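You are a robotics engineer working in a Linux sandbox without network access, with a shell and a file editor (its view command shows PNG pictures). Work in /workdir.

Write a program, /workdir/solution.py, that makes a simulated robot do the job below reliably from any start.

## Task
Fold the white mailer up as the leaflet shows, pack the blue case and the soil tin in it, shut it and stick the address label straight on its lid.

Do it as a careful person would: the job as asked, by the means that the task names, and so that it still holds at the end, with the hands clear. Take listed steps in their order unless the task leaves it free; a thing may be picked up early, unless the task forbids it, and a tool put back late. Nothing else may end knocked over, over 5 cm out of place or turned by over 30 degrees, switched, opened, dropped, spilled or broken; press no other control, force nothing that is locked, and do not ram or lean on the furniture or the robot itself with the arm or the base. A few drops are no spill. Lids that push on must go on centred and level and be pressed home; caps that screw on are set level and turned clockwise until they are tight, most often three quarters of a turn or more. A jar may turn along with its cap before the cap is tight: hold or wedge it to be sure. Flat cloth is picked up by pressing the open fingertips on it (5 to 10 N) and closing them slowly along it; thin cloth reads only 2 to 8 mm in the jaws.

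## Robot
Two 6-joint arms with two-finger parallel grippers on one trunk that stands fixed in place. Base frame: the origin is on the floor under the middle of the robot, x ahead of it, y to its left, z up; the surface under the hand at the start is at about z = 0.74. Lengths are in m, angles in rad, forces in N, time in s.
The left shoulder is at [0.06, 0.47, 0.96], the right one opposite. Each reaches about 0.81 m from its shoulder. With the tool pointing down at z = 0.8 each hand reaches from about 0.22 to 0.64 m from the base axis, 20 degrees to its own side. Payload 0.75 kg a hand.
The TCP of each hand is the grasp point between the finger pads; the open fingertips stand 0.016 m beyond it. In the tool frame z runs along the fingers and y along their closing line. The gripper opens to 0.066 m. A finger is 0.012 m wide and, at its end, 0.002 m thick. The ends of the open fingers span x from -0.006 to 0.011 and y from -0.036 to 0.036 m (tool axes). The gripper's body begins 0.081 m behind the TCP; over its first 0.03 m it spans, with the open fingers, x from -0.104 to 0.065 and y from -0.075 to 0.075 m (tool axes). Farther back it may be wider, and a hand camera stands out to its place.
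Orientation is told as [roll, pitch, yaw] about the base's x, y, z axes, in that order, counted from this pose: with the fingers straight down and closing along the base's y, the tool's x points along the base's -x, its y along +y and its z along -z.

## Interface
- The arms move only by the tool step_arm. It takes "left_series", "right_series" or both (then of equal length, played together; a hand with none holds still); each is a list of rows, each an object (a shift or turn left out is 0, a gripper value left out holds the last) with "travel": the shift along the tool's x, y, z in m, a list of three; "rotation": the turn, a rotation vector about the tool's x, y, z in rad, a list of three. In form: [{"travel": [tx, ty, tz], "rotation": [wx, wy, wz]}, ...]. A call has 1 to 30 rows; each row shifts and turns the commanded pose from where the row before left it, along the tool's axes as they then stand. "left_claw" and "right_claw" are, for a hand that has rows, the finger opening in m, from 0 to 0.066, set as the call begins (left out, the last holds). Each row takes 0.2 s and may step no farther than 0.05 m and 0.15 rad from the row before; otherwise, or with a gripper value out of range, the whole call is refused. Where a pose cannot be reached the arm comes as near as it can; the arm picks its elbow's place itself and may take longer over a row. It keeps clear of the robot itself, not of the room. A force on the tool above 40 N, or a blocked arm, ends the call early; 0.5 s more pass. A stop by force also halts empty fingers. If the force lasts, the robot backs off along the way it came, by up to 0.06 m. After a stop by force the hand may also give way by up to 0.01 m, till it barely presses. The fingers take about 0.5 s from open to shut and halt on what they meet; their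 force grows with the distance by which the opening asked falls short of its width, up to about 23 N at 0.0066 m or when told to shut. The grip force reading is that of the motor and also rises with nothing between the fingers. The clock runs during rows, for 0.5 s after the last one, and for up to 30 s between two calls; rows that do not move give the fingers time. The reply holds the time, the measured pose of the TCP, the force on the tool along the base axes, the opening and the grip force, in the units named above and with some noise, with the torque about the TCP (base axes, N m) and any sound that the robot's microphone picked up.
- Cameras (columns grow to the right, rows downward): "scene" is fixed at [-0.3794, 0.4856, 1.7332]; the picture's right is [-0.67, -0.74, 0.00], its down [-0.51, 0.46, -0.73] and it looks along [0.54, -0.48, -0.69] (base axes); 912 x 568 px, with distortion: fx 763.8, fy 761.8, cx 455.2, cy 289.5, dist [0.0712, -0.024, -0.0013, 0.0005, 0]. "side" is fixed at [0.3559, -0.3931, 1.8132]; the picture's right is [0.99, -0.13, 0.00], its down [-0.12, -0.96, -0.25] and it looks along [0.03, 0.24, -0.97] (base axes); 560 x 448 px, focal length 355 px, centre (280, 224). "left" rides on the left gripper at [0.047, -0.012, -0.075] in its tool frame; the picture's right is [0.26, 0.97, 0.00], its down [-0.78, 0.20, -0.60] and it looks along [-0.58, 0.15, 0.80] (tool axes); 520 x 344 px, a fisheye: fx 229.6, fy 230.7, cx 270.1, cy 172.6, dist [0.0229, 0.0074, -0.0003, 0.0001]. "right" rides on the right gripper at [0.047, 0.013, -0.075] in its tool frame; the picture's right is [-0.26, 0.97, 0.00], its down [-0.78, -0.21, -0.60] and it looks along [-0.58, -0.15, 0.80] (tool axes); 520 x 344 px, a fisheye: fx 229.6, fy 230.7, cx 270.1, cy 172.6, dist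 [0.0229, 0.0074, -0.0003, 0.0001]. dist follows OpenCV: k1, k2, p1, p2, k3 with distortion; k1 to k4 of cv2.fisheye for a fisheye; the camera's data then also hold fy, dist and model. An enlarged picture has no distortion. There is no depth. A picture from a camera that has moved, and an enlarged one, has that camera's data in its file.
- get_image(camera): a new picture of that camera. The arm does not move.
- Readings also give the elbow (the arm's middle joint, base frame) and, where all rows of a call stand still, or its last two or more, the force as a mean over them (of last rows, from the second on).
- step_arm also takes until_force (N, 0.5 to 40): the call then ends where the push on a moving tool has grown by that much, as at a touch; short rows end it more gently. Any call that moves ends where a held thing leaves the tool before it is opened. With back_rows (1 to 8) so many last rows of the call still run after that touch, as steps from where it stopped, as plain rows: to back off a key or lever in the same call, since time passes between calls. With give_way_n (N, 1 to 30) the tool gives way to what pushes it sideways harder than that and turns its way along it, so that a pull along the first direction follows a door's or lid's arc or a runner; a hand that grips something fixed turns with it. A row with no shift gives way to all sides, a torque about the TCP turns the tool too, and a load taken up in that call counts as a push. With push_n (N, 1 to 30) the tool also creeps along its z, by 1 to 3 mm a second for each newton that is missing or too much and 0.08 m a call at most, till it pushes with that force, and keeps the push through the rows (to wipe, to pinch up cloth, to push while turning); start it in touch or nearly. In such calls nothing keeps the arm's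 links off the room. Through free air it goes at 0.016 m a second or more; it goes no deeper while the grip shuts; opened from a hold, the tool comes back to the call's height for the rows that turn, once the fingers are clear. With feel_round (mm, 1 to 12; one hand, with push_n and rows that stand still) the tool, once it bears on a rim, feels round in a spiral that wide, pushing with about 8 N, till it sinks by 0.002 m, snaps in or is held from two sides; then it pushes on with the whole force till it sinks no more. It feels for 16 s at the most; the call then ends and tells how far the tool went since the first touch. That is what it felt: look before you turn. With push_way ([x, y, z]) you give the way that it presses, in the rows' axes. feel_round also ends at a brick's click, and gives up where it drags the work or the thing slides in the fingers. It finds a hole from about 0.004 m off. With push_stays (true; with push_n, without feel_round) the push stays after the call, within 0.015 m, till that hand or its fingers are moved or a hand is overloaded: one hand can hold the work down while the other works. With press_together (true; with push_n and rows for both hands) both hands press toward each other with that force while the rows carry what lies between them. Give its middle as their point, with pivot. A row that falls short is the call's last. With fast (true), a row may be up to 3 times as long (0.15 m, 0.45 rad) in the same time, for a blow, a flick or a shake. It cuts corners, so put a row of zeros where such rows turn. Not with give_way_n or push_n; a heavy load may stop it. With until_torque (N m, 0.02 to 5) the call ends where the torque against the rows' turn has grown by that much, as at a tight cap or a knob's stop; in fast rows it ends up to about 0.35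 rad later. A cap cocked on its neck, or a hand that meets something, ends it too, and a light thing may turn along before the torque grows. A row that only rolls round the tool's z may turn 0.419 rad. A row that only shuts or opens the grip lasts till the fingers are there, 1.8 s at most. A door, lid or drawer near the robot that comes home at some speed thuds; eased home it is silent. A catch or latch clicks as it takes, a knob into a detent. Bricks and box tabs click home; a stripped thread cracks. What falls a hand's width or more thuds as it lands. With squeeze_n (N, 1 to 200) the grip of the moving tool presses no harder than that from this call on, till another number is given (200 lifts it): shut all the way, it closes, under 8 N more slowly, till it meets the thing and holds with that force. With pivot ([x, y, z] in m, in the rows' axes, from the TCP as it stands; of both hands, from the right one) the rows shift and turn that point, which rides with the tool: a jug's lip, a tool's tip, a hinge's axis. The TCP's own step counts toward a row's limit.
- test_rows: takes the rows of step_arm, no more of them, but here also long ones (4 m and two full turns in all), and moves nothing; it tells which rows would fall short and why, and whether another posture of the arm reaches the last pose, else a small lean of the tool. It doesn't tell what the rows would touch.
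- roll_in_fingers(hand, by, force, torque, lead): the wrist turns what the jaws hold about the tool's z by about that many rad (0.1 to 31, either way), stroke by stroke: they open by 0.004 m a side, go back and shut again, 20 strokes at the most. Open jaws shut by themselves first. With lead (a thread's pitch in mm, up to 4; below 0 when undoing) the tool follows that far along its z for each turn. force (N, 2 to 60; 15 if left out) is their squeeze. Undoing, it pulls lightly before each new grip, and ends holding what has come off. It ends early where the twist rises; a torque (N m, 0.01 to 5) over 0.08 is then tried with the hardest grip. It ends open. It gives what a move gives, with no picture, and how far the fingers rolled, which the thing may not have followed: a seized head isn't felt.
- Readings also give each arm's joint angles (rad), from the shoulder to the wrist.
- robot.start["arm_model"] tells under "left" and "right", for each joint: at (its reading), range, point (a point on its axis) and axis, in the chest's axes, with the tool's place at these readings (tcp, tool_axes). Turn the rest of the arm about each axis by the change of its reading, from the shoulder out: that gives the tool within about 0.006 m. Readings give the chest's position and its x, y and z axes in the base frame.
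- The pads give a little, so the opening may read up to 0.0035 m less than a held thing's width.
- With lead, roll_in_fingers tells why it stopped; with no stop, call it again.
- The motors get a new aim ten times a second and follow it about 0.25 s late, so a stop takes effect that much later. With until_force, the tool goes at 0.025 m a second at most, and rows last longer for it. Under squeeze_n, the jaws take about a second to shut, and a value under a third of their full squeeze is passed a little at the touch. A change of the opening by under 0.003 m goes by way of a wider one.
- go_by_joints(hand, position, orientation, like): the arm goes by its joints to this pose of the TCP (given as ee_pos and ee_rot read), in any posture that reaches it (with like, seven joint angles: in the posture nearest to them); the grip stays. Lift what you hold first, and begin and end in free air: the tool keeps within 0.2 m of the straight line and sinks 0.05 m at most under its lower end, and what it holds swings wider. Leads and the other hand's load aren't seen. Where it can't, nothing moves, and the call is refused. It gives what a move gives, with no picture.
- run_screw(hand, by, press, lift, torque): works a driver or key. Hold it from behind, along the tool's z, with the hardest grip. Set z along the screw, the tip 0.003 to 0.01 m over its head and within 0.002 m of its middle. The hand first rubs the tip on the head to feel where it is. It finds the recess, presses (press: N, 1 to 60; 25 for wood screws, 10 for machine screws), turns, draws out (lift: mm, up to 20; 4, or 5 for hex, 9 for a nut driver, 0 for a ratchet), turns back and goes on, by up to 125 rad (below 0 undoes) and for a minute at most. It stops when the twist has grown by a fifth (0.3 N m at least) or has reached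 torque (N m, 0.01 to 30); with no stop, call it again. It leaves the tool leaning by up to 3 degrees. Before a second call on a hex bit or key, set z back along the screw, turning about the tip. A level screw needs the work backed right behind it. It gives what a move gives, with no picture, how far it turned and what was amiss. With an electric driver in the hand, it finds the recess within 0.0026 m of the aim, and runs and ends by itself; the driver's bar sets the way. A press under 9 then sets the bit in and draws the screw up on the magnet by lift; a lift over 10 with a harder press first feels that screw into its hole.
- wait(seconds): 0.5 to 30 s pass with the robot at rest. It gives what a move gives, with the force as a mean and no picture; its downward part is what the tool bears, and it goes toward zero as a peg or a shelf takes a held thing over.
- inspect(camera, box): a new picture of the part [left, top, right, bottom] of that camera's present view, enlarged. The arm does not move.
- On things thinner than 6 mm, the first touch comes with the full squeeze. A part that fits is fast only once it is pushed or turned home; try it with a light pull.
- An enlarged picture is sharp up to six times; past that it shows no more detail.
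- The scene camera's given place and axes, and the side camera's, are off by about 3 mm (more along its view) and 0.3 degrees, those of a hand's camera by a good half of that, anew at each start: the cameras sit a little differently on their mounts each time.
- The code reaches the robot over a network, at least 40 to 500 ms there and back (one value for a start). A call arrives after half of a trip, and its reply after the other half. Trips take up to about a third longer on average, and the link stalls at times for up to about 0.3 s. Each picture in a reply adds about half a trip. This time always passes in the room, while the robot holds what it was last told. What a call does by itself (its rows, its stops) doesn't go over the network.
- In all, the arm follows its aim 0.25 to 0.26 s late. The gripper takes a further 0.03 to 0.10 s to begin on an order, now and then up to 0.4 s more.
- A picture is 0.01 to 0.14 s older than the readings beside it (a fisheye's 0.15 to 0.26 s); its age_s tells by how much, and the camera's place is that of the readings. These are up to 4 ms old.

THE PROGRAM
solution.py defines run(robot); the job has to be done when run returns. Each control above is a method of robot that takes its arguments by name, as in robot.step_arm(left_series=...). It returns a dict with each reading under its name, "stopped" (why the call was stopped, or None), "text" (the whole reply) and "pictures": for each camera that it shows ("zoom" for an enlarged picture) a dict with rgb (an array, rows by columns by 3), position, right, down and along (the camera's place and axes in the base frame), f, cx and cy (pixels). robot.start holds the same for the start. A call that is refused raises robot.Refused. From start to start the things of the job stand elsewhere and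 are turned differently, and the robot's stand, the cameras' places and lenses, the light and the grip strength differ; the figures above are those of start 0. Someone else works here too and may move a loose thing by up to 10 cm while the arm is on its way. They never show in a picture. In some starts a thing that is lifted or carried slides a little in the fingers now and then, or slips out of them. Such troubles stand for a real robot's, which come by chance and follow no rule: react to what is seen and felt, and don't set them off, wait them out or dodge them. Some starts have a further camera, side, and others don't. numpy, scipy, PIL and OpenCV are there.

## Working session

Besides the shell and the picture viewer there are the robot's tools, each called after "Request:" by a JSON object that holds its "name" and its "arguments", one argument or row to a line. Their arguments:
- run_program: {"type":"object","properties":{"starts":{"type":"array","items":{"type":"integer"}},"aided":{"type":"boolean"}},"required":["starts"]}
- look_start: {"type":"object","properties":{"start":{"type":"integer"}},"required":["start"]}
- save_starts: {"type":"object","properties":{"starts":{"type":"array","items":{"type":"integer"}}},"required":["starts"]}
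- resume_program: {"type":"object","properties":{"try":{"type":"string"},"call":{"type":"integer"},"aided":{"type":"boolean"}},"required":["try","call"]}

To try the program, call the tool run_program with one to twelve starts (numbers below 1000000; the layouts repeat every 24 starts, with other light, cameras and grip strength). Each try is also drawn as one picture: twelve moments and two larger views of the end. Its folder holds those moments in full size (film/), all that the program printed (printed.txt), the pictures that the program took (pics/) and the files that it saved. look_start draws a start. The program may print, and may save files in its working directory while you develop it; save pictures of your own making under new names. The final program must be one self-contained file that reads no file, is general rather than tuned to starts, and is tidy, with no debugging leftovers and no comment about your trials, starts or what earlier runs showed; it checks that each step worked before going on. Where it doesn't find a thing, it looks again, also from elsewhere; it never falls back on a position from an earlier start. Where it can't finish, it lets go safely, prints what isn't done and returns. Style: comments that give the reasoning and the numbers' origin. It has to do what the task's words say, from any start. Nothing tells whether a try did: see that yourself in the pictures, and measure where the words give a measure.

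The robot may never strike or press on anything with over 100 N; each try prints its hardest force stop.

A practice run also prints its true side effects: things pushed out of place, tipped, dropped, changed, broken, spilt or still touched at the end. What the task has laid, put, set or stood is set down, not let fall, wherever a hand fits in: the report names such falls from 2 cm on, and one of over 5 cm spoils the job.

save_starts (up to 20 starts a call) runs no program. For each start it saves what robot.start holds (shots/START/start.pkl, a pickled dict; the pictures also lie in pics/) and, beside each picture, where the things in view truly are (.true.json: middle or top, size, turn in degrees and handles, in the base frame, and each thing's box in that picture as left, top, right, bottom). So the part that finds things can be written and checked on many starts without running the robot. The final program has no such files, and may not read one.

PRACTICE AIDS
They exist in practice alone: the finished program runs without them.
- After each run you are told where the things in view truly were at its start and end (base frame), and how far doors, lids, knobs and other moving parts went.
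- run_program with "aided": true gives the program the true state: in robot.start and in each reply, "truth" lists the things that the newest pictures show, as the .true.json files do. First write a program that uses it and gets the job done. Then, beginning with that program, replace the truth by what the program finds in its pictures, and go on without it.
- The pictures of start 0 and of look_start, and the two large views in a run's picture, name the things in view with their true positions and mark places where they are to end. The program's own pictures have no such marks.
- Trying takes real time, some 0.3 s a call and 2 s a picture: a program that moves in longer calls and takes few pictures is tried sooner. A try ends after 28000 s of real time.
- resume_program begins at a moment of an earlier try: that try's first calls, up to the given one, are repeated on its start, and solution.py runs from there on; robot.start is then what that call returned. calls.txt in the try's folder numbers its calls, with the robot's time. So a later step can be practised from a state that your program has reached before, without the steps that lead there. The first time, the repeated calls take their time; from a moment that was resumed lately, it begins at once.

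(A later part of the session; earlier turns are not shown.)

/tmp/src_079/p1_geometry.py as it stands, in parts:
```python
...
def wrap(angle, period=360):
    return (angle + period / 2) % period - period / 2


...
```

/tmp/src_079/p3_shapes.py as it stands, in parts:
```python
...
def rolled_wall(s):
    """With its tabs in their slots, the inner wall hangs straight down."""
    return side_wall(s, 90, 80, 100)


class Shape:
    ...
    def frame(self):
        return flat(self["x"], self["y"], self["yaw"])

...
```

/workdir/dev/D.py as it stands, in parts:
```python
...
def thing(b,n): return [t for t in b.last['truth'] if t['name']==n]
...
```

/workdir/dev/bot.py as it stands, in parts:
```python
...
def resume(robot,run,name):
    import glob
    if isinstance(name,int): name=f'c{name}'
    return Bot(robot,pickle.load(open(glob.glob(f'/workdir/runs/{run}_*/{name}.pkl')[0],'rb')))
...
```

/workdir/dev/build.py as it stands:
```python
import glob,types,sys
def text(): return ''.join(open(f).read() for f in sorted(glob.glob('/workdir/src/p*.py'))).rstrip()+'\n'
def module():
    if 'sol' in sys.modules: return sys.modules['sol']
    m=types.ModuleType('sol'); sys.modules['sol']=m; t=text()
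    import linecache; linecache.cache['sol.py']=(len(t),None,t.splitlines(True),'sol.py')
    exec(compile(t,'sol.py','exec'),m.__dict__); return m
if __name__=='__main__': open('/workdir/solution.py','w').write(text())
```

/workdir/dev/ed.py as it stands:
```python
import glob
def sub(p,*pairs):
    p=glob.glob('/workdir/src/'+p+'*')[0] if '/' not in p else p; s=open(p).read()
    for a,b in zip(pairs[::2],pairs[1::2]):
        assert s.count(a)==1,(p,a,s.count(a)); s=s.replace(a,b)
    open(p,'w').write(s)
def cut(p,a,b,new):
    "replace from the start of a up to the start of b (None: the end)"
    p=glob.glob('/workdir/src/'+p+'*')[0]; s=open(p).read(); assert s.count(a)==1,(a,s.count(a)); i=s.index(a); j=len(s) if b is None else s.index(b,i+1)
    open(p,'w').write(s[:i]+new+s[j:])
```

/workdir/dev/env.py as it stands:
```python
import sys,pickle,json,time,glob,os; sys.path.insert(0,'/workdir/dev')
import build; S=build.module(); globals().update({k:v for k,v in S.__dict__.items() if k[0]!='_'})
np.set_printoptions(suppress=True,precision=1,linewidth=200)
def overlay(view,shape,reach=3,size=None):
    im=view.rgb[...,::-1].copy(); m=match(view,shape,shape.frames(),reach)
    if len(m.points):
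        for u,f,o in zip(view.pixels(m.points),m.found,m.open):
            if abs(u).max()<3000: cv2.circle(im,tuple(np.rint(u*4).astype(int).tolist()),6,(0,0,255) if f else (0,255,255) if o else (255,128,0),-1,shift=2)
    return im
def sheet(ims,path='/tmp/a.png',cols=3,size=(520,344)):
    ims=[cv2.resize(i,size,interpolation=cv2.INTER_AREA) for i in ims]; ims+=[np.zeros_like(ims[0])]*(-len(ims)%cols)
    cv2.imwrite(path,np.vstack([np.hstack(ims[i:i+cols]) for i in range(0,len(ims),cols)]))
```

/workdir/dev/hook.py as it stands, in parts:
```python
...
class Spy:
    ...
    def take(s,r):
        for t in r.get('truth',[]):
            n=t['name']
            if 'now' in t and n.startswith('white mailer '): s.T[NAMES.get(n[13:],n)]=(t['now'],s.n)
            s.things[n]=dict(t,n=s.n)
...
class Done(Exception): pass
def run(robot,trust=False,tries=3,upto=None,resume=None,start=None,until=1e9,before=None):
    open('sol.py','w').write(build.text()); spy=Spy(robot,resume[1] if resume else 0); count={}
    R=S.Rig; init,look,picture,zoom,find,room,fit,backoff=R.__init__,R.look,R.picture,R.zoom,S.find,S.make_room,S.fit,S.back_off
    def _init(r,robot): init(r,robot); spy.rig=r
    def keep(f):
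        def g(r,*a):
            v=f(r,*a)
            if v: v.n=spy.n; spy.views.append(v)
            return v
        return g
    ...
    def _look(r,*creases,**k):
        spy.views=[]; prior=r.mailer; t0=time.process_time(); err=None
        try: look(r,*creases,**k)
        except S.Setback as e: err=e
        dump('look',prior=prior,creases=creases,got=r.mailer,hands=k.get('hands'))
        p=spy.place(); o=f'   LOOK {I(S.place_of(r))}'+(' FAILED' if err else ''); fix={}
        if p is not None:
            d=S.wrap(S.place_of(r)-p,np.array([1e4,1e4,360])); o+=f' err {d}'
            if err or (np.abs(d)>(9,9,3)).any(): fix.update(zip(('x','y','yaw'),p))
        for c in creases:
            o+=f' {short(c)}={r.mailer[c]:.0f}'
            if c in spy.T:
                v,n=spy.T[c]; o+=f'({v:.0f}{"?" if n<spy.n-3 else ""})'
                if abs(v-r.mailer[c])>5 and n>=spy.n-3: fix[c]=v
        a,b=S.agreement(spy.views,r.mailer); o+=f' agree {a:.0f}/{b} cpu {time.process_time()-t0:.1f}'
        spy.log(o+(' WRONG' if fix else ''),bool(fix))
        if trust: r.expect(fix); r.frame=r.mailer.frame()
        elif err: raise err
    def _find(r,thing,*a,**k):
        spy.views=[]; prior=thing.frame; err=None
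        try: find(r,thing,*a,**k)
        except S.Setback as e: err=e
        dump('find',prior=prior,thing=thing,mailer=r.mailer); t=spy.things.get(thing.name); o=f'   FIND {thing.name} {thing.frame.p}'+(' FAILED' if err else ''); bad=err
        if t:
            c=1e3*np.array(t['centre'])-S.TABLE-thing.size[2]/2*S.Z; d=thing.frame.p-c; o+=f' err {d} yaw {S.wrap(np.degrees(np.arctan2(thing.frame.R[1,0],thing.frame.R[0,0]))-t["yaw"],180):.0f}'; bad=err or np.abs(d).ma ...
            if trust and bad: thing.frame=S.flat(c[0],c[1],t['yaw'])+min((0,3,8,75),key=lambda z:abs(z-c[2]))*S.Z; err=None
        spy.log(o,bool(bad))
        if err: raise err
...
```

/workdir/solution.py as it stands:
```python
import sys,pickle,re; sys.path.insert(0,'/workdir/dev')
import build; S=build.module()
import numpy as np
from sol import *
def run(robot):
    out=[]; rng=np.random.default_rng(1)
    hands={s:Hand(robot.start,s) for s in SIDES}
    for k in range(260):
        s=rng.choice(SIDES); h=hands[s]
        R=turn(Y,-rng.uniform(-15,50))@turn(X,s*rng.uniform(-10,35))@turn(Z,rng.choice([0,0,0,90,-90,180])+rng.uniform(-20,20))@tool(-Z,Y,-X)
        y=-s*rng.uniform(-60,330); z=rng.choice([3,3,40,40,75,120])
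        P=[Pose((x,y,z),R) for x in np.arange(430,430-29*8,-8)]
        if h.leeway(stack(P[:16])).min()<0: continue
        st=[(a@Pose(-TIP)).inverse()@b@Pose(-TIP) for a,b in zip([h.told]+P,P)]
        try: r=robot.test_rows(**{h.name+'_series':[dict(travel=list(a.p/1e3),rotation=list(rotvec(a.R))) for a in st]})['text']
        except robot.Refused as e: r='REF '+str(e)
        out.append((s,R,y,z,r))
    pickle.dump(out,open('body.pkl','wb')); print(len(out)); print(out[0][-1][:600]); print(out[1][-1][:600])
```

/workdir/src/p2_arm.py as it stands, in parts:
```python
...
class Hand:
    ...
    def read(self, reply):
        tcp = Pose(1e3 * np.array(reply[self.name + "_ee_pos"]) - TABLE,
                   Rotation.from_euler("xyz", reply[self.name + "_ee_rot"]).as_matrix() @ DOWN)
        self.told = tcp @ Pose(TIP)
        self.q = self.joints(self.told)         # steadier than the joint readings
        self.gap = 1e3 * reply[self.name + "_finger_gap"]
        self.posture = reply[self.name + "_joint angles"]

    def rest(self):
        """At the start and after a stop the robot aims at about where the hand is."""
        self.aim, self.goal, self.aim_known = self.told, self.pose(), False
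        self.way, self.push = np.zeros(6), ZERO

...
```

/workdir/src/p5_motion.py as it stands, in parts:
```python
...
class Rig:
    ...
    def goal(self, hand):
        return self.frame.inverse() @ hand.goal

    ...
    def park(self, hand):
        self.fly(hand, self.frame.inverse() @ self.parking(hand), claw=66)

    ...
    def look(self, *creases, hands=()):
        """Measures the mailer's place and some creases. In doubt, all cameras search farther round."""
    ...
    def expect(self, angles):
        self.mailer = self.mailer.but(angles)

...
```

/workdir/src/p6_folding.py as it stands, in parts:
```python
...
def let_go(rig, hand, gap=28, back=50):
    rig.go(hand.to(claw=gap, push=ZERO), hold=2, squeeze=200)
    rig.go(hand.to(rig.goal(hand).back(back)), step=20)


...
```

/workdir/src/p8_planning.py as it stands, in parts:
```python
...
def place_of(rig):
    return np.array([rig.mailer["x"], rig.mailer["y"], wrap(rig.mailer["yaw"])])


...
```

```bash
cd /workdir; python - <<'E'
import sys; sys.path.insert(0,'dev')
from ed import *
sub('/workdir/dev/hook.py',"""            d=S.wrap(S.place_of(r)-p,np.array([1e4,1e4,360])); o+=f' err {d}'
""","""            if not hasattr(r,'gauge'): r.gauge=np.clip(S.wrap(S.place_of(r)-p,np.array([1e4,1e4,360])),-12,12); o+=f' GAUGE {r.gauge}'
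            p=p+r.gauge; d=S.wrap(S.place_of(r)-p,np.array([1e4,1e4,360])); o+=f' err {d}'
""",
"c=1e3*np.array(t['centre'])-S.TABLE-thing.size[2]/2*S.Z;","c=1e3*np.array(t['centre'])-S.TABLE-thing.size[2]/2*S.Z+getattr(r,'gauge',S.ZERO)*(1,1,0);")
E
cat dev/plan_test.py; time python dev/mock.py 14 2>&1 | tail -70
```

```text
import sys; sys.path.insert(0,'/workdir/dev')
from env import *
def truth(k): return {t['name']:t for f in glob.glob(f'/workdir/shots/{k}/pics/*.true.json') for t in (lambda j: j if isinstance(j,list) else j.get('things',j))(json.load(open(f)))}
def fake(k):
    class R: start=pickle.load(open(f'/workdir/shots/{k}/start.pkl','rb'))
    r=Rig(R); T=truth(k)
    fr=lambda n:flat(*(1e3*np.array(T[n]['centre'][:2])),T[n]['yaw'])
    m=T['white mailer']; r.mailer=r.mailer.but(dict(x=1e3*m['centre'][0],y=1e3*m['centre'][1],yaw=m['yaw'])); r.frame=r.mailer.frame()
    r.case.frame=fr('blue case')+8*Z; r.tin.frame=fr('soil tin')+8*Z; r.label.frame=fr('address label')+75*Z
    g=r.ground; g.carve(list(r.wide.values()),r.mailer,r.case,r.label); seen=g.heights.copy()
    b=fr('blue case').inverse()(g.cells); f=fr('address label').inverse()(g.cells)
    H=np.where((abs(b[:,0])<76)&(abs(b[:,1]+39)<86),26,0)+np.where((abs(f[:,0])<60)&(abs(f[:,1]-41)<60),75,0)
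    H=np.where((g.cells[:,0]>620)&(cv2.erode(seen,np.ones((5,5))).ravel()>100)&(H==0),330,H); g.settle(H.astype(float)); g.seen=seen
    return r
if __name__=='__main__':
    steps=steps_of_job()
    for k in map(int,sys.argv[1:]):
        r=fake(k); out=[f'{k}: {place_of(r).astype(int)}']; t0=time.time()
        def sl(r,moves,end): r.expect(dict(zip(('x','y','yaw'),end))); out.append(f'>{np.rint(end).astype(int)}'+('!' if sl.P[:,np.abs(shift_to(r,PLACES)).sum(1).argmin()].min()>30 else ''))
        def ct(t,P): sl.P=P; C=costs_to(t,P); c=C[np.abs(shift_to(r,PLACES)).sum(1).argmin()]; out.append(f'|{i}'+(f' COST{c:.0f}' if c>60 else '')); return C
        S.slide=sl; S.costs_to=ct; Rig.withdraw=lambda r:None
        for i,s in enumerate(steps):
            try: way=make_room(r,steps[i:])
            except (Stuck,Setback) as e: out.append(f'STUCK {i} {e};'); way=s.ways[0]
            if s.ways.index(way): out.append(f'w{i}')
            t=Rehearsal(r); way(t); r.expect({k:v for k,v in t.mailer.state.items() if k not in('x','y','yaw')})
        print(' '.join(' '.join(out).split()).replace('[ ','['),f'{time.time()-t0:.0f}s',flush=True)
4 t10 pics 0 lift the right back ear [324.   5. -89.]
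13 t29 pics 3 lift the right side wall [324.   5. -89.]
22 t46 pics 6 fold the right back ear [324.   5. -89.]
38 t77 pics 10 lift the left back ear [324.   5. -89.]
47 t96 pics 13 lift the left side wall [324.   5. -89.]
56 t113 pics 16 fold the left back ear [324.   5. -89.]
72 t143 pics 20 lift the front wall [324.   5. -89.]
89 t180 pics 27 fold the front wall [390. -20. -80.]
107 t233 pics 31 fold the left front ear [390. -20. -80.]
122 t266 pics 35 fold the right front ear [390. -20. -80.]
137 t301 pics 39 roll one side wall [390. -20. -80.]
232 t473 pics 51 roll the other side wall [390. -20. -80.]
       roll_first:1273>raise_back:1184 hands 10
       roll_first:1274>roll:1241>tuck_in:1230 hands 9
324 t628 pics 64 pack the case [ 400.   40. -100.]
       make_room:1798>slide:1764>arrive:863 left body-card 5
       make_room:1798>slide:1765>let_go:1264 left body-card 5
340 t669 pics 73 pack the tin [ 400.   40. -100.]
       set_down:1366>press:1017 right body-card 11
       set_down:1366>press:1018 right body-card 10
       set_down:1368 right body-card 10
       set_down:1369>lift:1026 right body-card 11
356 t711 pics 82 crease the tuck flap [ 400.   40. -100.]
372 t748 pics 86 crease the wings [ 400.   40. -100.]
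       crease_tuck:1391 right body-card 7
       crease_tuck:1392 right body-card 8
407 t835 pics 90 crease the lid [ 400.   40. -100.]
419 t870 pics 94 shut the lid [ 400.   40. -100.]
       crease_lid:1466>approach:975>fly:893 left fly 6
       crease_lid:1466>approach:975>fly:893 left body-card 7
       crease_lid:1466>approach:975>fly:893 right fly 6
       crease_lid:1466>approach:979>arrive:863 left body-card 7
       crease_lid:1470 left body-card 1
       crease_lid:1472 left body-card 2
       withdraw:938>park:927>fly:893 left fly 1
432 t904 pics 98 square the walls [ 400.   40. -100.]
       shut:1499>arrive:863 left body-card 6
       shut:1505 left body-card 4
441 t926 pics 102 stick the label on [ 400.   40. -100.]
460 t968 pics 109 wipe the label down [ 400.   40. -100.]
       fetch_label:1549>arrive:863 left body-ground 11
494 1032.2000000000007 112 {}
real	0m27.733s
user	0m27.521s
sys	0m0.376s
```

```bash
cd /workdir; ls runs | tail -42 | tr '\n' ' '; echo; ls runs/079_start14 | tr '\n' ' '; echo; head -5 runs/060*/printed.txt | cut -c1-300; grep -n "" runs/060*/calls.txt | sed -n '165,200p' | cut -c1-200; head -c 600 runs/060*/solution.py 2>/dev/null; ls runs/060*
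```

```text
048_start14 049_start14 050_start14 051_start14 052_start14 053_start14 054_start14 055_start14 056_start14 057_start14 058_start14 059_start14 060_start14 061_start14 062_start14 063_start14 064_start14 065_start14 066_start14 067_start14 068_start14 069_start14 070_start14 071_start14 072_start14 073_start14 074_start14 075_start14 076_start14 077_start0 077_start13 077_start15 077_start3 078_start14 078_start19 078_start3 078_start7 079_start12 079_start14 079_start3 079_start8 080_start14 
calls.txt ck112.pkl ck132.pkl ck163.pkl ck178.pkl ck195.pkl ck41.pkl ck55.pkl ck67.pkl ck79.pkl ck92.pkl film film.png look112.pkl look117.pkl look132.pkl look137.pkl look146.pkl look151.pkl look161.pkl look166.pkl look178.pkl look181.pkl look195.pkl look41.pkl look44.pkl look55.pkl look58.pkl look67.pkl look70.pkl look79.pkl look82.pkl look92.pkl look97.pkl pics printed.txt sol.py solution.py trace.txt 
   >> heard: click, click
194 t391.1 press | l [-88 -19 62] e[0 -1 2] F[-3 -2 16] g4.2 || box[0 0 2]-92 RWT=80 RFE=90 LWT=81 RIW=100 ROW=90 LFE=91 LIW=98 LOW=90 RBE=90 LBE=91 FW=84
198 t396.4 holds | l [-90 -18 39] e[0 0 1] F[0 0 15] g8.6 || box[0 0 2]-92 RWT=80 RFE=90 LFE=90 LWT=81 RIW=100 ROW=90 LIW=99 LOW=90 RBE=90 LBE=90 FW=84
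203 t409.5 at | r [48 85 221] e[-2 3 10] F[1 -2 2] g40.6 || box[0 0 1]-92 LFE=90 LWT=81 LIW=99 LOW=90 LBE=90 FW=84 BW=84
204 t411.0 gripped | r [48 87 221] e[-2 5 10] F[-2 3 4] g1.8 || box[0 0 1]-92 LFE=90 LWT=81 LIW=99 LOW=90 LBE=90 FW=84 L=-1 BW=84
165:165 346.1 s step_arm
166:166 347.4 s step_arm
167:167 348.8 s step_arm
168:168 351.0 s step_arm
169:169 352.5 s step_arm
170:170 353.5 s step_arm
171:171 355.9 s step_arm
172:172 357.2 s step_arm
173:173 359.6 s step_arm
174:174 362.1 s step_arm
175:175 364.9 s step_arm
176:176 367.3 s step_arm
177:177 368.7 s step_arm
178:178 371.4 s step_arm
179:179 372.6 s step_arm
180:180 373.6 s step_arm
181:181 375.0 s step_arm
182:182 376.3 s step_arm
183:183 377.7 s step_arm
184:184 378.5 s step_arm
185:185 379.9 s step_arm
186:186 381.0 s step_arm
187:187 382.0 s step_arm
188:188 383.3 s step_arm
189:189 384.5 s step_arm
190:190 385.7 s step_arm
191:191 386.9 s step_arm
192:192 388.2 s step_arm
193:193 389.2 s step_arm
194:194 391.1 s step_arm
195:195 392.3 s step_arm
196:196 394.0 s step_arm
197:197 395.4 s step_arm
198:198 396.4 s step_arm
199:199 397.4 s step_arm
200:200 399.3 s step_arm
from sys import path; path.insert(0,'/workdir/dev')
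from C import *
def run(robot):
    b=resume(robot,'059',191); state(b); b.skip=()
    seat(b,'left'); state(b); holdside(b,'left',fwd=15); unside(b,'right'); state(b)
    tuck(b); state(b); b.snap(at=(0,30,100),size=220); wing(b,'right'); b.snap(at=(0,30,100),size=220); unside(b,'left'); state(b); wing(b,'left'); unwing(b); b.snap(at=(0,30,100),size=220)
c192.pkl
c193.pkl
c194.pkl
c195.pkl
c196.pkl
c197.pkl
c198.pkl
c199.pkl
c200.pkl
c202.pkl
c203.pkl
c204.pkl
c205.pkl
c206.pkl
c207.pkl
c208.pkl
c209.pkl
c210.pkl
c211.pkl
c212.pkl
c213.pkl
c214.pkl
c215.pkl
c216.pkl
c217.pkl
c218.pkl
c219.pkl
c220.pkl
c221.pkl
c222.pkl
c223.pkl
c224.pkl
c225.pkl
c226.pkl
c227.pkl
c228.pkl
c229.pkl
c230.pkl
c231.pkl
c232.pkl
c233.pkl
c234.pkl
c235.pkl
c236.pkl
c237.pkl
c238.pkl
calls.txt
film
film.png
pics
printed.txt
solution.py
```

```bash
cd /workdir; python - <<'E'
import sys; sys.path.insert(0,'dev')
from ed import *
sub('/workdir/dev/hook.py',"until=1e9,before=None):","until=1e9,before=None,n0=None):","Spy(robot,resume[1] if resume else 0)","Spy(robot,n0 or (resume[1] if resume else 0))")
E
cat > solution.py <<'E'
import sys; sys.path.insert(0,'/workdir/dev')
import hook
S=hook.S
def graft(r):
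    r.robot.T={}; r.robot.take(r.robot.start)
    for h in r.hands.values(): h.read(r.robot.start); h.rest(); h.claw=h.gap
    r.expect({**S.rolled_wall(1),**S.rolled_wall(-1),'front':84,'back':84,**{(e,s):90 for e in('front ear','back ear') for s in S.SIDES}})
    r.frame=r.mailer.frame()
    l,g=r.hands[-1],r.hands[1]
    r.go(l.to(r.goal(l)+60*S.Z),g.to(claw=28)); S.let_go(r,g,back=60)
    for h in (l,g): r.park(h)
    r.look('lid')
def run(robot):
    if robot.start['t']>5: hook.run(robot,trust=True,tries=2,resume=('079_start14',41),before=graft,n0=195,until=900)
    else: hook.run(robot,trust=True,tries=2,until=560)
E
```

```text
(no output)
```

Request:
{"name": "run_program", "arguments": {
  "starts": [1,6,13,16],
  "aided": true
}}

```text
start 1: the program ran to its end; ended at 672 s after 368 calls; force stops 2, the hardest at 47 N; side effects: none; picture: runs/081_start1/film.png
truly, at the start (base frame, m): white mailer middle [0.341, -0.037, 0.741], turned -111.0 degrees; blue case middle [0.585, -0.362, 0.757], turned -108.0 degrees; white mailer inside top [0.345, -0.038, 0.743], turned -111.0 degrees; soil tin middle [0.511, -0.339, 0.757], turned -108.0 degrees; address label middle [0.329, 0.293, 0.815], turned -81.0 degrees; white mailer left outer wall middle [0.384, 0.078, 0.741], turned to -0.0 degrees (shut 90.0, open 0.0); white mailer left front ear middle [0.301, 0.102, 0.741], turned to -0.0 degrees (shut 90.0, open 0.0); white mailer left wall top middle [0.396, 0.108, 0.741], turned to 0.0 degrees (shut 90.0, open 0.0); white mailer left inner wall middle [0.407, 0.138, 0.741], turned to 0.0 degrees (shut 90.0, open 0.0); white mailer front wall middle [0.259, -0.006, 0.741], turned to 0.0 degrees (shut 90.0, open 0.0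); white mailer left back ear middle [0.463, 0.041, 0.741], turned to 0.0 degrees (shut 90.0, open 0.0); white mailer back wall middle [0.424, -0.068, 0.741], turned to -0.0 degrees (shut 90.0, open 0.0); label feeder middle [0.369, 0.299, 0.777], turned -81.0 degrees; white mailer left lid wing middle [0.542, -0.002, 0.741], turned to 0.0 degrees (shut 90.0, open 0.0); white mailer right front ear middle [0.219, -0.115, 0.741], turned to -0.0 degrees (shut 90.0, open 0.0); white mailer right outer wall middle [0.298, -0.151, 0.741], turned to -0.0 degrees (shut 90.0, open 0.0)
truly, at the end (base frame, m): white mailer middle [0.4, 0.055, 0.741], turned -104.0 degrees; blue case middle [0.585, -0.362, 0.757], turned -108.0 degrees; white mailer inside top [0.404, 0.054, 0.743], turned -104.0 degrees; soil tin middle [0.511, -0.339, 0.757], turned -108.0 degrees; address label middle [0.329, 0.293, 0.815], turned -81.0 degrees; label feeder middle [0.369, 0.299, 0.777], turned -81.0 degrees; white mailer left inner wall middle [0.438, 0.205, 0.795], turned to 63.8 degrees (shut 90.0, open 0.0); white mailer left wall top middle [0.437, 0.201, 0.765], turned to 1.2 degrees (shut 90.0, open 0.0); white mailer left front ear middle [0.386, 0.153, 0.773], turned to 85.5 degrees (shut 90.0, open 0.0); white mailer left outer wall middle [0.429, 0.172, 0.753], turned to 22.2 degrees (shut 90.0, open 0.0); outgoing samples board middle [0.539, -0.348, 0.744], turned -108.0 degrees; white mailer right inner wall middle [0.363, -0.093, 0.796], turned to 66.0 degrees (shut 90.0, open 0.0); white mailer right wall top middle [0.364, -0.09, 0.766], turned to 1.0 degrees (shut 90.0, open 0.0); white mailer left back ear middle [0.48, 0.129, 0.78], turned to 86.8 degrees (shut 90.0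, open 0.0); white mailer front wall middle [0.339, 0.071, 0.77], turned to 82.0 degrees (shut 90.0, open 0.0); white mailer left lid wing middle [0.56, 0.122, 0.826], turned to 0.1 degrees (shut 90.0, open 0.0)
truly, parts that move: white mailer left outer wall turns from 90 (shut) to 0 (open) degrees: -0 at the start, -0.2 to 49.3 on the way, 22.2 at the end; white mailer left front ear turns from 90 (shut) to 0 (open) degrees: -0 at the start, -5.6 to 150.2 on the way, 85.5 at the end; white mailer left wall top turns from 90 (shut) to 0 (open) degrees: 0 at the start, -0.8 to 14.9 on the way, 1.2 at the end; white mailer left inner wall turns from 90 (shut) to 0 (open) degrees: 0 at the start, 0 to 112 on the way, 63.8 at the end; white mailer front wall turns from 90 (shut) to 0 (open) degrees: 0 at the start, 0 to 137.4 on the way, 82 at the end; white mailer left back ear turns from 90 (shut) to 0 (open) degrees: 0 at the start, 0 to 165.5 on the way, 86.8 at the end; white mailer back wall turns from 90 (shut) to 0 (open) degrees: -0 at the start, -0.3 to 92.3 on the way, 46.3 at the end; white mailer left lid wing turns from 90 (shut) to 0 (open) degrees: 0 at the start, 0 to 0.2 on the way, 0.1 at the end
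   LOOK 388 -14 -92 err [ 0.3 -0.4 -0.3] FW=100(82) agree 183/210 cpu 0.2 WRONG
Trying again to roll one side wall: stopped in row 2 (left hand): the force on the tool passed its limit at 44 N (the readings are from after the stop); the commanded pose is now the measured one.
   LOOK 337 -121 -94 err [ 4.3 39.6 -0.1] BW=96(46) rO=18(0) lO=75(24?) agree 72/122 cpu 0.5 WRONG
== 295 t544 roll one side wall #2
Trying again to roll one side wall: stopped in row 2 (right hand): the force on the tool passed its limit at 47 N (the readings are from after the stop); the commanded pose is now the measured one.
   LOOK 397 55 -103 err [-2.9 -3.5  0.8] BW=45(46) rO=15(23?) lO=70(22) agree 128/169 cpu 0.3 WRONG
== 368 t671 roll one side wall #3
HALT at roll one side wall
END calls 368 t 671 pics 95 lO=22 lFE=86 lI=64 FW=82 lBE=87 BW=46 rFE=86 rO=23 rI=66 rBE=87

start 6: the program ran to its end; ended at 586 s after 398 calls; force stops 1, the hardest at 40 N; side effects: none; picture: runs/081_start6/film.png
truly, at the start (base frame, m): white mailer middle [0.351, -0.084, 0.741], turned -96.0 degrees; blue case middle [0.528, -0.396, 0.757], turned 166.0 degrees; white mailer inside top [0.355, -0.084, 0.743], turned -96.0 degrees; soil tin middle [0.547, -0.32, 0.757], turned 166.0 degrees; address label middle [0.388, 0.29, 0.815], turned -115.0 degrees; outgoing samples board middle [0.539, -0.349, 0.744], turned 166.0 degrees; white mailer right inner wall middle [0.333, -0.27, 0.741], turned to 0.0 degrees (shut 90.0, open 0.0); white mailer right wall top middle [0.336, -0.238, 0.741], turned to 0.0 degrees (shut 90.0, open 0.0); white mailer right back ear middle [0.426, -0.208, 0.741], turned to 0.0 degrees (shut 90.0, open 0.0); white mailer right outer wall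 middle [0.339, -0.206, 0.741], turned to -0.0 degrees (shut 90.0, open 0.0); white mailer left front ear middle [0.277, 0.04, 0.741], turned to -0.0 degrees (shut 90.0, open 0.0); white mailer right lid wing middle [0.516, -0.204, 0.741], turned to 0.0 degrees (shut 90.0, open 0.0); white mailer left outer wall middle [0.363, 0.038, 0.741], turned to -0.0 degrees (shut 90.0, open 0.0); white mailer front wall middle [0.264, -0.075, 0.741], turned to -0.0 degrees (shut 90.0, open 0.0); white mailer left wall top middle [0.367, 0.07, 0.741], turned to 0.0 degrees (shut 90.0, open 0.0); white mailer left inner wall middle [0.37, 0.102, 0.741], turned to 0.0 degrees (shut 90.0, open 0.0)
truly, at the end (base frame, m): white mailer middle [0.368, 0.046, 0.742], turned -105.0 degrees; blue case middle [0.528, -0.396, 0.757], turned 166.0 degrees; white mailer inside top [0.372, 0.045, 0.743], turned -105.0 degrees; soil tin middle [0.547, -0.32, 0.757], turned 166.0 degrees; address label middle [0.388, 0.29, 0.815], turned -115.0 degrees; label feeder middle [0.425, 0.273, 0.777], turned -115.0 degrees; white mailer left inner wall middle [0.398, 0.16, 0.805], turned to 57.8 degrees (shut 90.0, open 0.0); white mailer left wall top middle [0.403, 0.18, 0.783], turned to 39.9 degrees (shut 90.0, open 0.0); white mailer left front ear middle [0.353, 0.145, 0.774], turned to 85.0 degrees (shut 90.0, open 0.0); white mailer left outer wall middle [0.398, 0.158, 0.76], turned to 40.5 degrees (shut 90.0, open 0.0); outgoing samples board middle [0.539, -0.349, 0.744], turned 166.0 degrees; white mailer right inner wall middle [0.321, -0.134, 0.746], turned to 9.9 degrees (shut 90.0, open 0.0); white mailer left back ear middle [0.457, 0.124, 0.778], turned to 72.7 degrees (shut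 90.0, open 0.0); white mailer right wall top middle [0.329, -0.104, 0.742], turned to -0.1 degrees (shut 90.0, open 0.0); white mailer right lid wing middle [0.489, -0.092, 0.813], turned to 0.1 degrees (shut 90.0, open 0.0); white mailer front wall middle [0.305, 0.063, 0.77], turned to 77.5 degrees (shut 90.0, open 0.0)
truly, parts that move: white mailer right inner wall turns from 90 (shut) to 0 (open) degrees: 0 at the start, 0 to 32 on the way, 9.9 at the end; white mailer right wall top turns from 90 (shut) to 0 (open) degrees: 0 at the start, -0.1 to 6.1 on the way, -0.1 at the end; white mailer right back ear turns from 90 (shut) to 0 (open) degrees: 0 at the start, 0 to 166.1 on the way, 86 at the end; white mailer right outer wall turns from 90 (shut) to 0 (open) degrees: -0 at the start, -0.2 to 1.2 on the way, -0 at the end; white mailer left front ear turns from 90 (shut) to 0 (open) degrees: -0 at the start, -5.9 to 149.9 on the way, 85 at the end; white mailer right lid wing turns from 90 (shut) to 0 (open) degrees: 0 at the start, 0 to 0.1 on the way, 0.1 at the end; white mailer left outer wall turns from 90 (shut) to 0 (open) degrees: -0 at the start, -0.2 to 90.5 on the way, 40.5 at the end; white mailer front wall turns from 90 (shut) to 0 (open) degrees: -0 at the start, -0 to 137.6 on the way, 77.5 at the end
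Trying again to roll one side wall: the left hand cannot reach.
   LOOK 328 -63 -94 FAILED err [-0.9  9.5  4.4] BW=87(44) rO=0(0) lO=52(48?) agree 57/956 cpu 3.2 WRONG
== 334 t513 roll one side wall #2
   LOOK 329 -72 -99 FAILED err [0. 0. 0.] agree 128/932 cpu 1.9 WRONG
   LOOK 400 40 -100 FAILED err [ 1.7 -5.6  0.1] agree 101/1123 cpu 1.8 WRONG
   LOOK 398 46 -100 FAILED err [10.2 -2.7 -0. ] agree 270/1180 cpu 1.9 WRONG
Trying again to roll one side wall: stopped in row 2 (right hand): the force on the tool passed its limit at 40 N (the readings are from after the stop); the commanded pose is now the measured one.
== 398 t585 roll one side wall #3
HALT at roll one side wall
END calls 398 t 585 pics 123 rI=10 rBE=86 lFE=85 lO=40 FW=78 lR=40 lI=58 rFE=75 BW=38 lBE=73

start 13: the program ran to its end; ended at 597 s after 323 calls; force stops 1, the hardest at 40 N; side effects: none; picture: runs/081_start13/film.png
truly, at the start (base frame, m): white mailer middle [0.303, 0.08, 0.741], turned -92.0 degrees; blue case middle [0.457, -0.148, 0.757], turned 87.0 degrees; white mailer inside top [0.307, 0.08, 0.743], turned -92.0 degrees; soil tin middle [0.535, -0.152, 0.757], turned 87.0 degrees; address label middle [0.306, 0.436, 0.815], turned -78.0 degrees; white mailer right back ear middle [0.385, -0.04, 0.741], turned to 0.0 degrees (shut 90.0, open 0.0); white mailer right wall top middle [0.297, -0.075, 0.741], turned to 0.0 degrees (shut 90.0, open 0.0); white mailer right outer wall middle [0.298, -0.043, 0.741], turned to -0.0 degrees (shut 90.0, open 0.0); white mailer right inner wall middle [0.296, -0.107, 0.741], turned to 0.0 degrees (shut 90.0, open 0.0); white mailer left back ear middle [0.395, 0.192, 0.741], turned to 0.0 degrees (shut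 90.0, open 0.0); white mailer right lid wing middle [0.474, -0.031, 0.741], turned to 0.0 degrees (shut 90.0, open 0.0); white mailer left inner wall middle [0.311, 0.266, 0.741], turned to 0.0 degrees (shut 90.0, open 0.0); white mailer left wall top middle [0.31, 0.234, 0.741], turned to 0.0 degrees (shut 90.0, open 0.0); white mailer right front ear middle [0.212, -0.033, 0.741], turned to -0.0 degrees (shut 90.0, open 0.0); white mailer left outer wall middle [0.308, 0.202, 0.741], turned to -0.0 degrees (shut 90.0, open 0.0); white mailer back wall middle [0.391, 0.076, 0.741], turned to -0.0 degrees (shut 90.0, open 0.0)
truly, at the end (base frame, m): white mailer middle [0.329, 0.107, 0.742], turned -90.0 degrees; blue case middle [0.457, -0.148, 0.757], turned 87.0 degrees; white mailer inside top [0.333, 0.107, 0.743], turned -90.0 degrees; soil tin middle [0.535, -0.152, 0.757], turned 87.0 degrees; address label middle [0.306, 0.436, 0.815], turned -78.0 degrees; white mailer left inner wall middle [0.329, 0.293, 0.748], turned to 11.9 degrees (shut 90.0, open 0.0); white mailer right inner wall middle [0.329, -0.079, 0.746], turned to 8.7 degrees (shut 90.0, open 0.0); label feeder middle [0.346, 0.445, 0.777], turned -78.0 degrees; white mailer right wall top middle [0.329, -0.048, 0.742], turned to 0.2 degrees (shut 90.0, open 0.0); white mailer left wall top middle [0.329, 0.262, 0.742], turned to -0.0 degrees (shut 90.0, open 0.0); white mailer right front ear middle [0.293, 0.015, 0.772], turned to 86.1 degrees (shut 90.0, open 0.0); white mailer right outer wall middle [0.329, -0.016, 0.742], turned to 0.1 degrees (shut 90.0, open 0.0); white mailer left front ear middle [0.293, 0.199, 0.772], turned to 86.1 degrees (shut 90.0, open 0.0); white mailer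 left outer wall middle [0.329, 0.229, 0.742], turned to 0.2 degrees (shut 90.0, open 0.0); white mailer left back ear middle [0.416, 0.198, 0.768], turned to 88.3 degrees (shut 90.0, open 0.0); white mailer right back ear middle [0.416, 0.015, 0.768], turned to 86.4 degrees (shut 90.0, open 0.0)
truly, parts that move: white mailer right back ear turns from 90 (shut) to 0 (open) degrees: 0 at the start, 0 to 164.9 on the way, 86.4 at the end; white mailer right wall top turns from 90 (shut) to 0 (open) degrees: 0 at the start, 0 to 7.6 on the way, 0.2 at the end; white mailer right outer wall turns from 90 (shut) to 0 (open) degrees: -0 at the start, -0.2 to 0.3 on the way, 0.1 at the end; white mailer right inner wall turns from 90 (shut) to 0 (open) degrees: 0 at the start, 0 to 29.8 on the way, 8.7 at the end; white mailer left back ear turns from 90 (shut) to 0 (open) degrees: 0 at the start, 0 to 168 on the way, 88.3 at the end; white mailer right lid wing turns from 90 (shut) to 0 (open) degrees: 0 at the start, -0.9 to 0.2 on the way, 0 at the end; white mailer left inner wall turns from 90 (shut) to 0 (open) degrees: 0 at the start, 0 to 35.4 on the way, 11.9 at the end; white mailer left wall top turns from 90 (shut) to 0 (open) degrees: 0 at the start, -0.3 to 1.5 on the way, -0 at the end
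Trying again to lift the front wall: stopped in row 3 (left hand): the force on the tool passed its limit at 40 N (the readings are from after the stop); the commanded pose is now the measured one.
== 206 t358 lift the front wall #2
HALT at roll one side wall
END calls 323 t 596 pics 93 rBE=86 rI=9 lBE=88 lI=12 rFE=86 lFE=86 FW=84

start 16: the program ran to its end; ended at 248 s after 198 calls; force stops 0; side effects: none; picture: runs/081_start16/film.png
truly, at the start (base frame, m): white mailer middle [0.481, 0.073, 0.741], turned 81.0 degrees; blue case middle [0.359, -0.322, 0.757], turned 69.0 degrees; white mailer inside top [0.477, 0.073, 0.743], turned 81.0 degrees; soil tin middle [0.432, -0.35, 0.757], turned 69.0 degrees; address label middle [0.369, 0.362, 0.815], turned -111.0 degrees; white mailer left back ear middle [0.378, -0.029, 0.741], turned to 0.0 degrees (shut 90.0, open 0.0); white mailer left inner wall middle [0.453, -0.112, 0.741], turned to 0.0 degrees (shut 90.0, open 0.0); white mailer left lid wing middle [0.292, -0.003, 0.741], turned to 0.0 degrees (shut 90.0, open 0.0); white mailer left wall top middle [0.457, -0.08, 0.741], turned to 0.0 degrees (shut 90.0, open 0.0); white mailer left outer wall middle [0.462, -0.048, 0.741], turned to -0.0 degrees (shut 90.0, open 0.0); white mailer lid middle [0.309, 0.099, 0.741], turned to -0.0 degrees (shut 90.0, open 0.0); white mailer tuck flap middle [0.227, 0.112, 0.741], turned to -0.0 degrees (shut 90.0, open 0.0); outgoing samples board middle [0.404, -0.339, 0.744], turned 69.0 degrees; white mailer back wall middle [0.394, 0.086, 0.741], turned to -0.0 degrees (shut 90.0, open 0.0); white mailer left front ear middle [0.549, -0.055, 0.741], turned to -0.0 degrees (shut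 90.0, open 0.0); white mailer right lid wing middle [0.323, 0.202, 0.741], turned to 0.0 degrees (shut 90.0, open 0.0)
truly, at the end (base frame, m): white mailer middle [0.498, -0.007, 0.742], turned -21.0 degrees; blue case middle [0.359, -0.322, 0.757], turned 69.0 degrees; white mailer inside top [0.499, -0.003, 0.743], turned -21.0 degrees; soil tin middle [0.432, -0.35, 0.757], turned 69.0 degrees; address label middle [0.369, 0.362, 0.815], turned -111.0 degrees; label feeder middle [0.407, 0.348, 0.777], turned -111.0 degrees; outgoing samples board middle [0.404, -0.339, 0.744], turned 69.0 degrees; white mailer left lid wing middle [0.463, 0.194, 0.742], turned to 0.3 degrees (shut 90.0, open 0.0); white mailer left back ear middle [0.42, 0.115, 0.742], turned to 0.1 degrees (shut 90.0, open 0.0); white mailer tuck flap middle [0.589, 0.234, 0.741], turned to -0.0 degrees (shut 90.0, open 0.0); white mailer left inner wall middle [0.323, 0.059, 0.742], turned to 0.0 degrees (shut 90.0, open 0.0); white mailer front wall middle [0.467, -0.089, 0.742], turned to -0.0 degrees (shut 90.0, open 0.0); white mailer left front ear middle [0.359, -0.047, 0.742], turned to 0.7 degrees (shut 90.0, open 0.0); white mailer left wall top middle [0.353, 0.048, 0.742], turned to 0.0 degrees (shut 90.0, open 0.0); white mailer lid middle [0.559, 0.156, 0.741], turned to 0.0 degrees (shut 90.0, open 0.0); white mailer left outer wall middle [0.383, 0.036, 0.742], turned to 0.1 degrees (shut 90.0, open 0.0)
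truly, parts that move: white mailer left back ear turns from 90 (shut) to 0 (open) degrees: 0 at the start, 0 to 0.1 on the way, 0.1 at the end; white mailer left inner wall turns from 90 (shut) to 0 (open) degrees: 0 at the start, 0 to 0.3 on the way, 0 at the end; white mailer left lid wing turns from 90 (shut) to 0 (open) degrees: 0 at the start, 0 to 0.3 on the way, 0.3 at the end; white mailer left wall top turns from 90 (shut) to 0 (open) degrees: 0 at the start, -0.2 to 1.3 on the way, 0 at the end; white mailer left outer wall turns from 90 (shut) to 0 (open) degrees: -0 at the start, -0.1 to 0.1 on the way, 0.1 at the end; white mailer lid turns from 90 (shut) to 0 (open) degrees: -0 at the start, -0.2 to -0 on the way, 0 at the end; white mailer tuck flap turns from 90 (shut) to 0 (open) degrees: -0 at the start, -0.1 to 0.2 on the way, -0 at the end; white mailer back wall turns from 90 (shut) to 0 (open) degrees: -0 at the start, -0.1 to 0.1 on the way, 0 at the end
Trying again to lift the right back ear: the left hand cannot reach.
== 180 t218 lift the right back ear #2
Trying again to lift the right back ear: the left hand cannot reach.
== 198 t248 lift the right back ear #3
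HALT at lift the right back ear
END calls 198 t 248 pics 79
```

Request:
{"name": "resume_program", "arguments": {
  "try": "060_start14",
  "call": 195,
  "aided": true
}}

```text
start 14: the program ran to its end; ended at 690 s after 176 calls; force stops 0; side effects: none; picture: runs/082_start14/film.png
truly, at the start (base frame, m): white mailer middle [0.324, 0.005, 0.741], turned -89.0 degrees; blue case middle [0.468, -0.297, 0.757], turned 19.0 degrees; white mailer inside top [0.328, 0.005, 0.743], turned -89.0 degrees; soil tin middle [0.494, -0.37, 0.757], turned 19.0 degrees; address label middle [0.312, 0.359, 0.815], turned -76.0 degrees; white mailer left outer wall middle [0.322, 0.127, 0.741], turned to -0.0 degrees (shut 90.0, open 0.0); white mailer left back ear middle [0.409, 0.122, 0.741], turned to 0.0 degrees (shut 90.0, open 0.0); white mailer back wall middle [0.412, 0.006, 0.741], turned to -0.0 degrees (shut 90.0, open 0.0); white mailer left wall top middle [0.322, 0.16, 0.741], turned to 0.0 degrees (shut 90.0, open 0.0); white mailer left front ear middle [0.235, 0.12, 0.741], turned to -0.0 degrees (shut 90.0, open 0.0); white mailer front wall middle [0.236, 0.003, 0.741], turned to 0.0 degrees (shut 90.0, open 0.0); white mailer left inner wall middle [0.321, 0.191, 0.741], turned to 0.0 degrees (shut 90.0, open 0.0); white mailer left lid wing middle [0.498, 0.111, 0.741], turned to 0.0 degrees (shut 90.0, open 0.0); white mailer lid middle [0.498, 0.007, 0.741], turned to -0.0 degrees (shut 90.0, open 0.0); white mailer right outer wall middle [0.325, -0.118, 0.741], turned to -0.0 degrees (shut 90.0, open 0.0); white mailer right back ear middle [0.412, -0.11, 0.741], turned to 0.0 degrees (shut 90.0, open 0.0)
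truly, at the end (base frame, m): white mailer middle [0.366, -0.005, 0.741], turned -80.0 degrees; blue case middle [0.351, -0.006, 0.752], turned 100.0 degrees; white mailer inside top [0.37, -0.004, 0.743], turned -80.0 degrees; soil tin middle [0.401, -0.022, 0.752], turned 119.0 degrees; address label middle [0.312, 0.359, 0.815], turned -76.0 degrees; label feeder middle [0.352, 0.368, 0.777], turned -76.0 degrees; outgoing samples board middle [0.484, -0.342, 0.744], turned 19.0 degrees; white mailer left lid wing middle [0.377, 0.077, 0.853], turned to 98.3 degrees (shut 90.0, open 0.0); white mailer right lid wing middle [0.404, -0.077, 0.853], turned to 103.2 degrees (shut 90.0, open 0.0); white mailer right wall top middle [0.381, -0.094, 0.8], turned to 80.4 degrees (shut 90.0, open 0.0); white mailer left wall top middle [0.35, 0.084, 0.8], turned to 79.8 degrees (shut 90.0, open 0.0); white mailer right front ear middle [0.346, -0.1, 0.772], turned to 89.5 degrees (shut 90.0, open 0.0); white mailer right outer wall middle [0.382, -0.097, 0.771], turned to 89.6 degrees (shut 90.0, open 0.0); white mailer left outer wall middle [0.35, 0.087, 0.771], turned to 89.6 degrees (shut 90.0, open 0.0); white mailer left back ear middle [0.382, 0.089, 0.769], turned to 89.5 degrees (shut 90.0, open 0.0); white mailer right inner wall middle [0.38, -0.09, 0.772], turned to 98.8 degrees (shut 90.0, open 0.0)
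truly, parts that move: white mailer left outer wall turns from 90 (shut) to 0 (open) degrees: -0 at the start, -0.2 to 90.5 on the way, 89.6 at the end; white mailer left back ear turns from 90 (shut) to 0 (open) degrees: 0 at the start, 0 to 167 on the way, 89.5 at the end; white mailer back wall turns from 90 (shut) to 0 (open) degrees: -0 at the start, -0 to 91.3 on the way, 91.3 at the end; white mailer left wall top turns from 90 (shut) to 0 (open) degrees: 0 at the start, 0 to 83.6 on the way, 79.8 at the end; white mailer left front ear turns from 90 (shut) to 0 (open) degrees: -0 at the start, -7.1 to 150.6 on the way, 89.5 at the end; white mailer front wall turns from 90 (shut) to 0 (open) degrees: 0 at the start, 0 to 138.1 on the way, 83.7 at the end; white mailer left inner wall turns from 90 (shut) to 0 (open) degrees: 0 at the start, 0 to 110.9 on the way, 99.4 at the end; white mailer left lid wing turns from 90 (shut) to 0 (open) degrees: 0 at the start, -4.2 to 172 on the way, 98.3 at the end
   LOOK 382 -1 -84 err [12.1  1.3 -0. ] L=19(3) agree 72/153 cpu 0.2 WRONG
== 346 t653 crease the lid #2
   LOOK 370 -3 -84 FAILED err [-0.1 -0.  -0.1] agree 286/825 cpu 2.3 WRONG
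   LOOK 365 -2 -80 err [-0.5 -0.7 -0.1] L=21(10) agree 103/172 cpu 0.3 WRONG
== 371 t690 crease the lid #3
HALT at crease the lid
END calls 371 t 690 pics 53 rR=80 rFE=90 rI=99 rO=90 lR=80 rBE=90 lFE=90 lI=99 lO=90 lBE=90 lW=98 FW=84 rW=103 BW=91 T=55 L=10
```

```bash
cd /workdir/runs; for d in 08[12]*; do echo $d $(stat -c '%y' $d/sol.py $d/trace.txt | cut -c12-19); done
```

```text
081_start1 22:26:03 22:47:38
081_start13 22:26:12 22:44:38
081_start16 22:26:05 22:36:10
081_start6 22:26:12 22:46:47
082_start14 23:03:02 23:13:33
```

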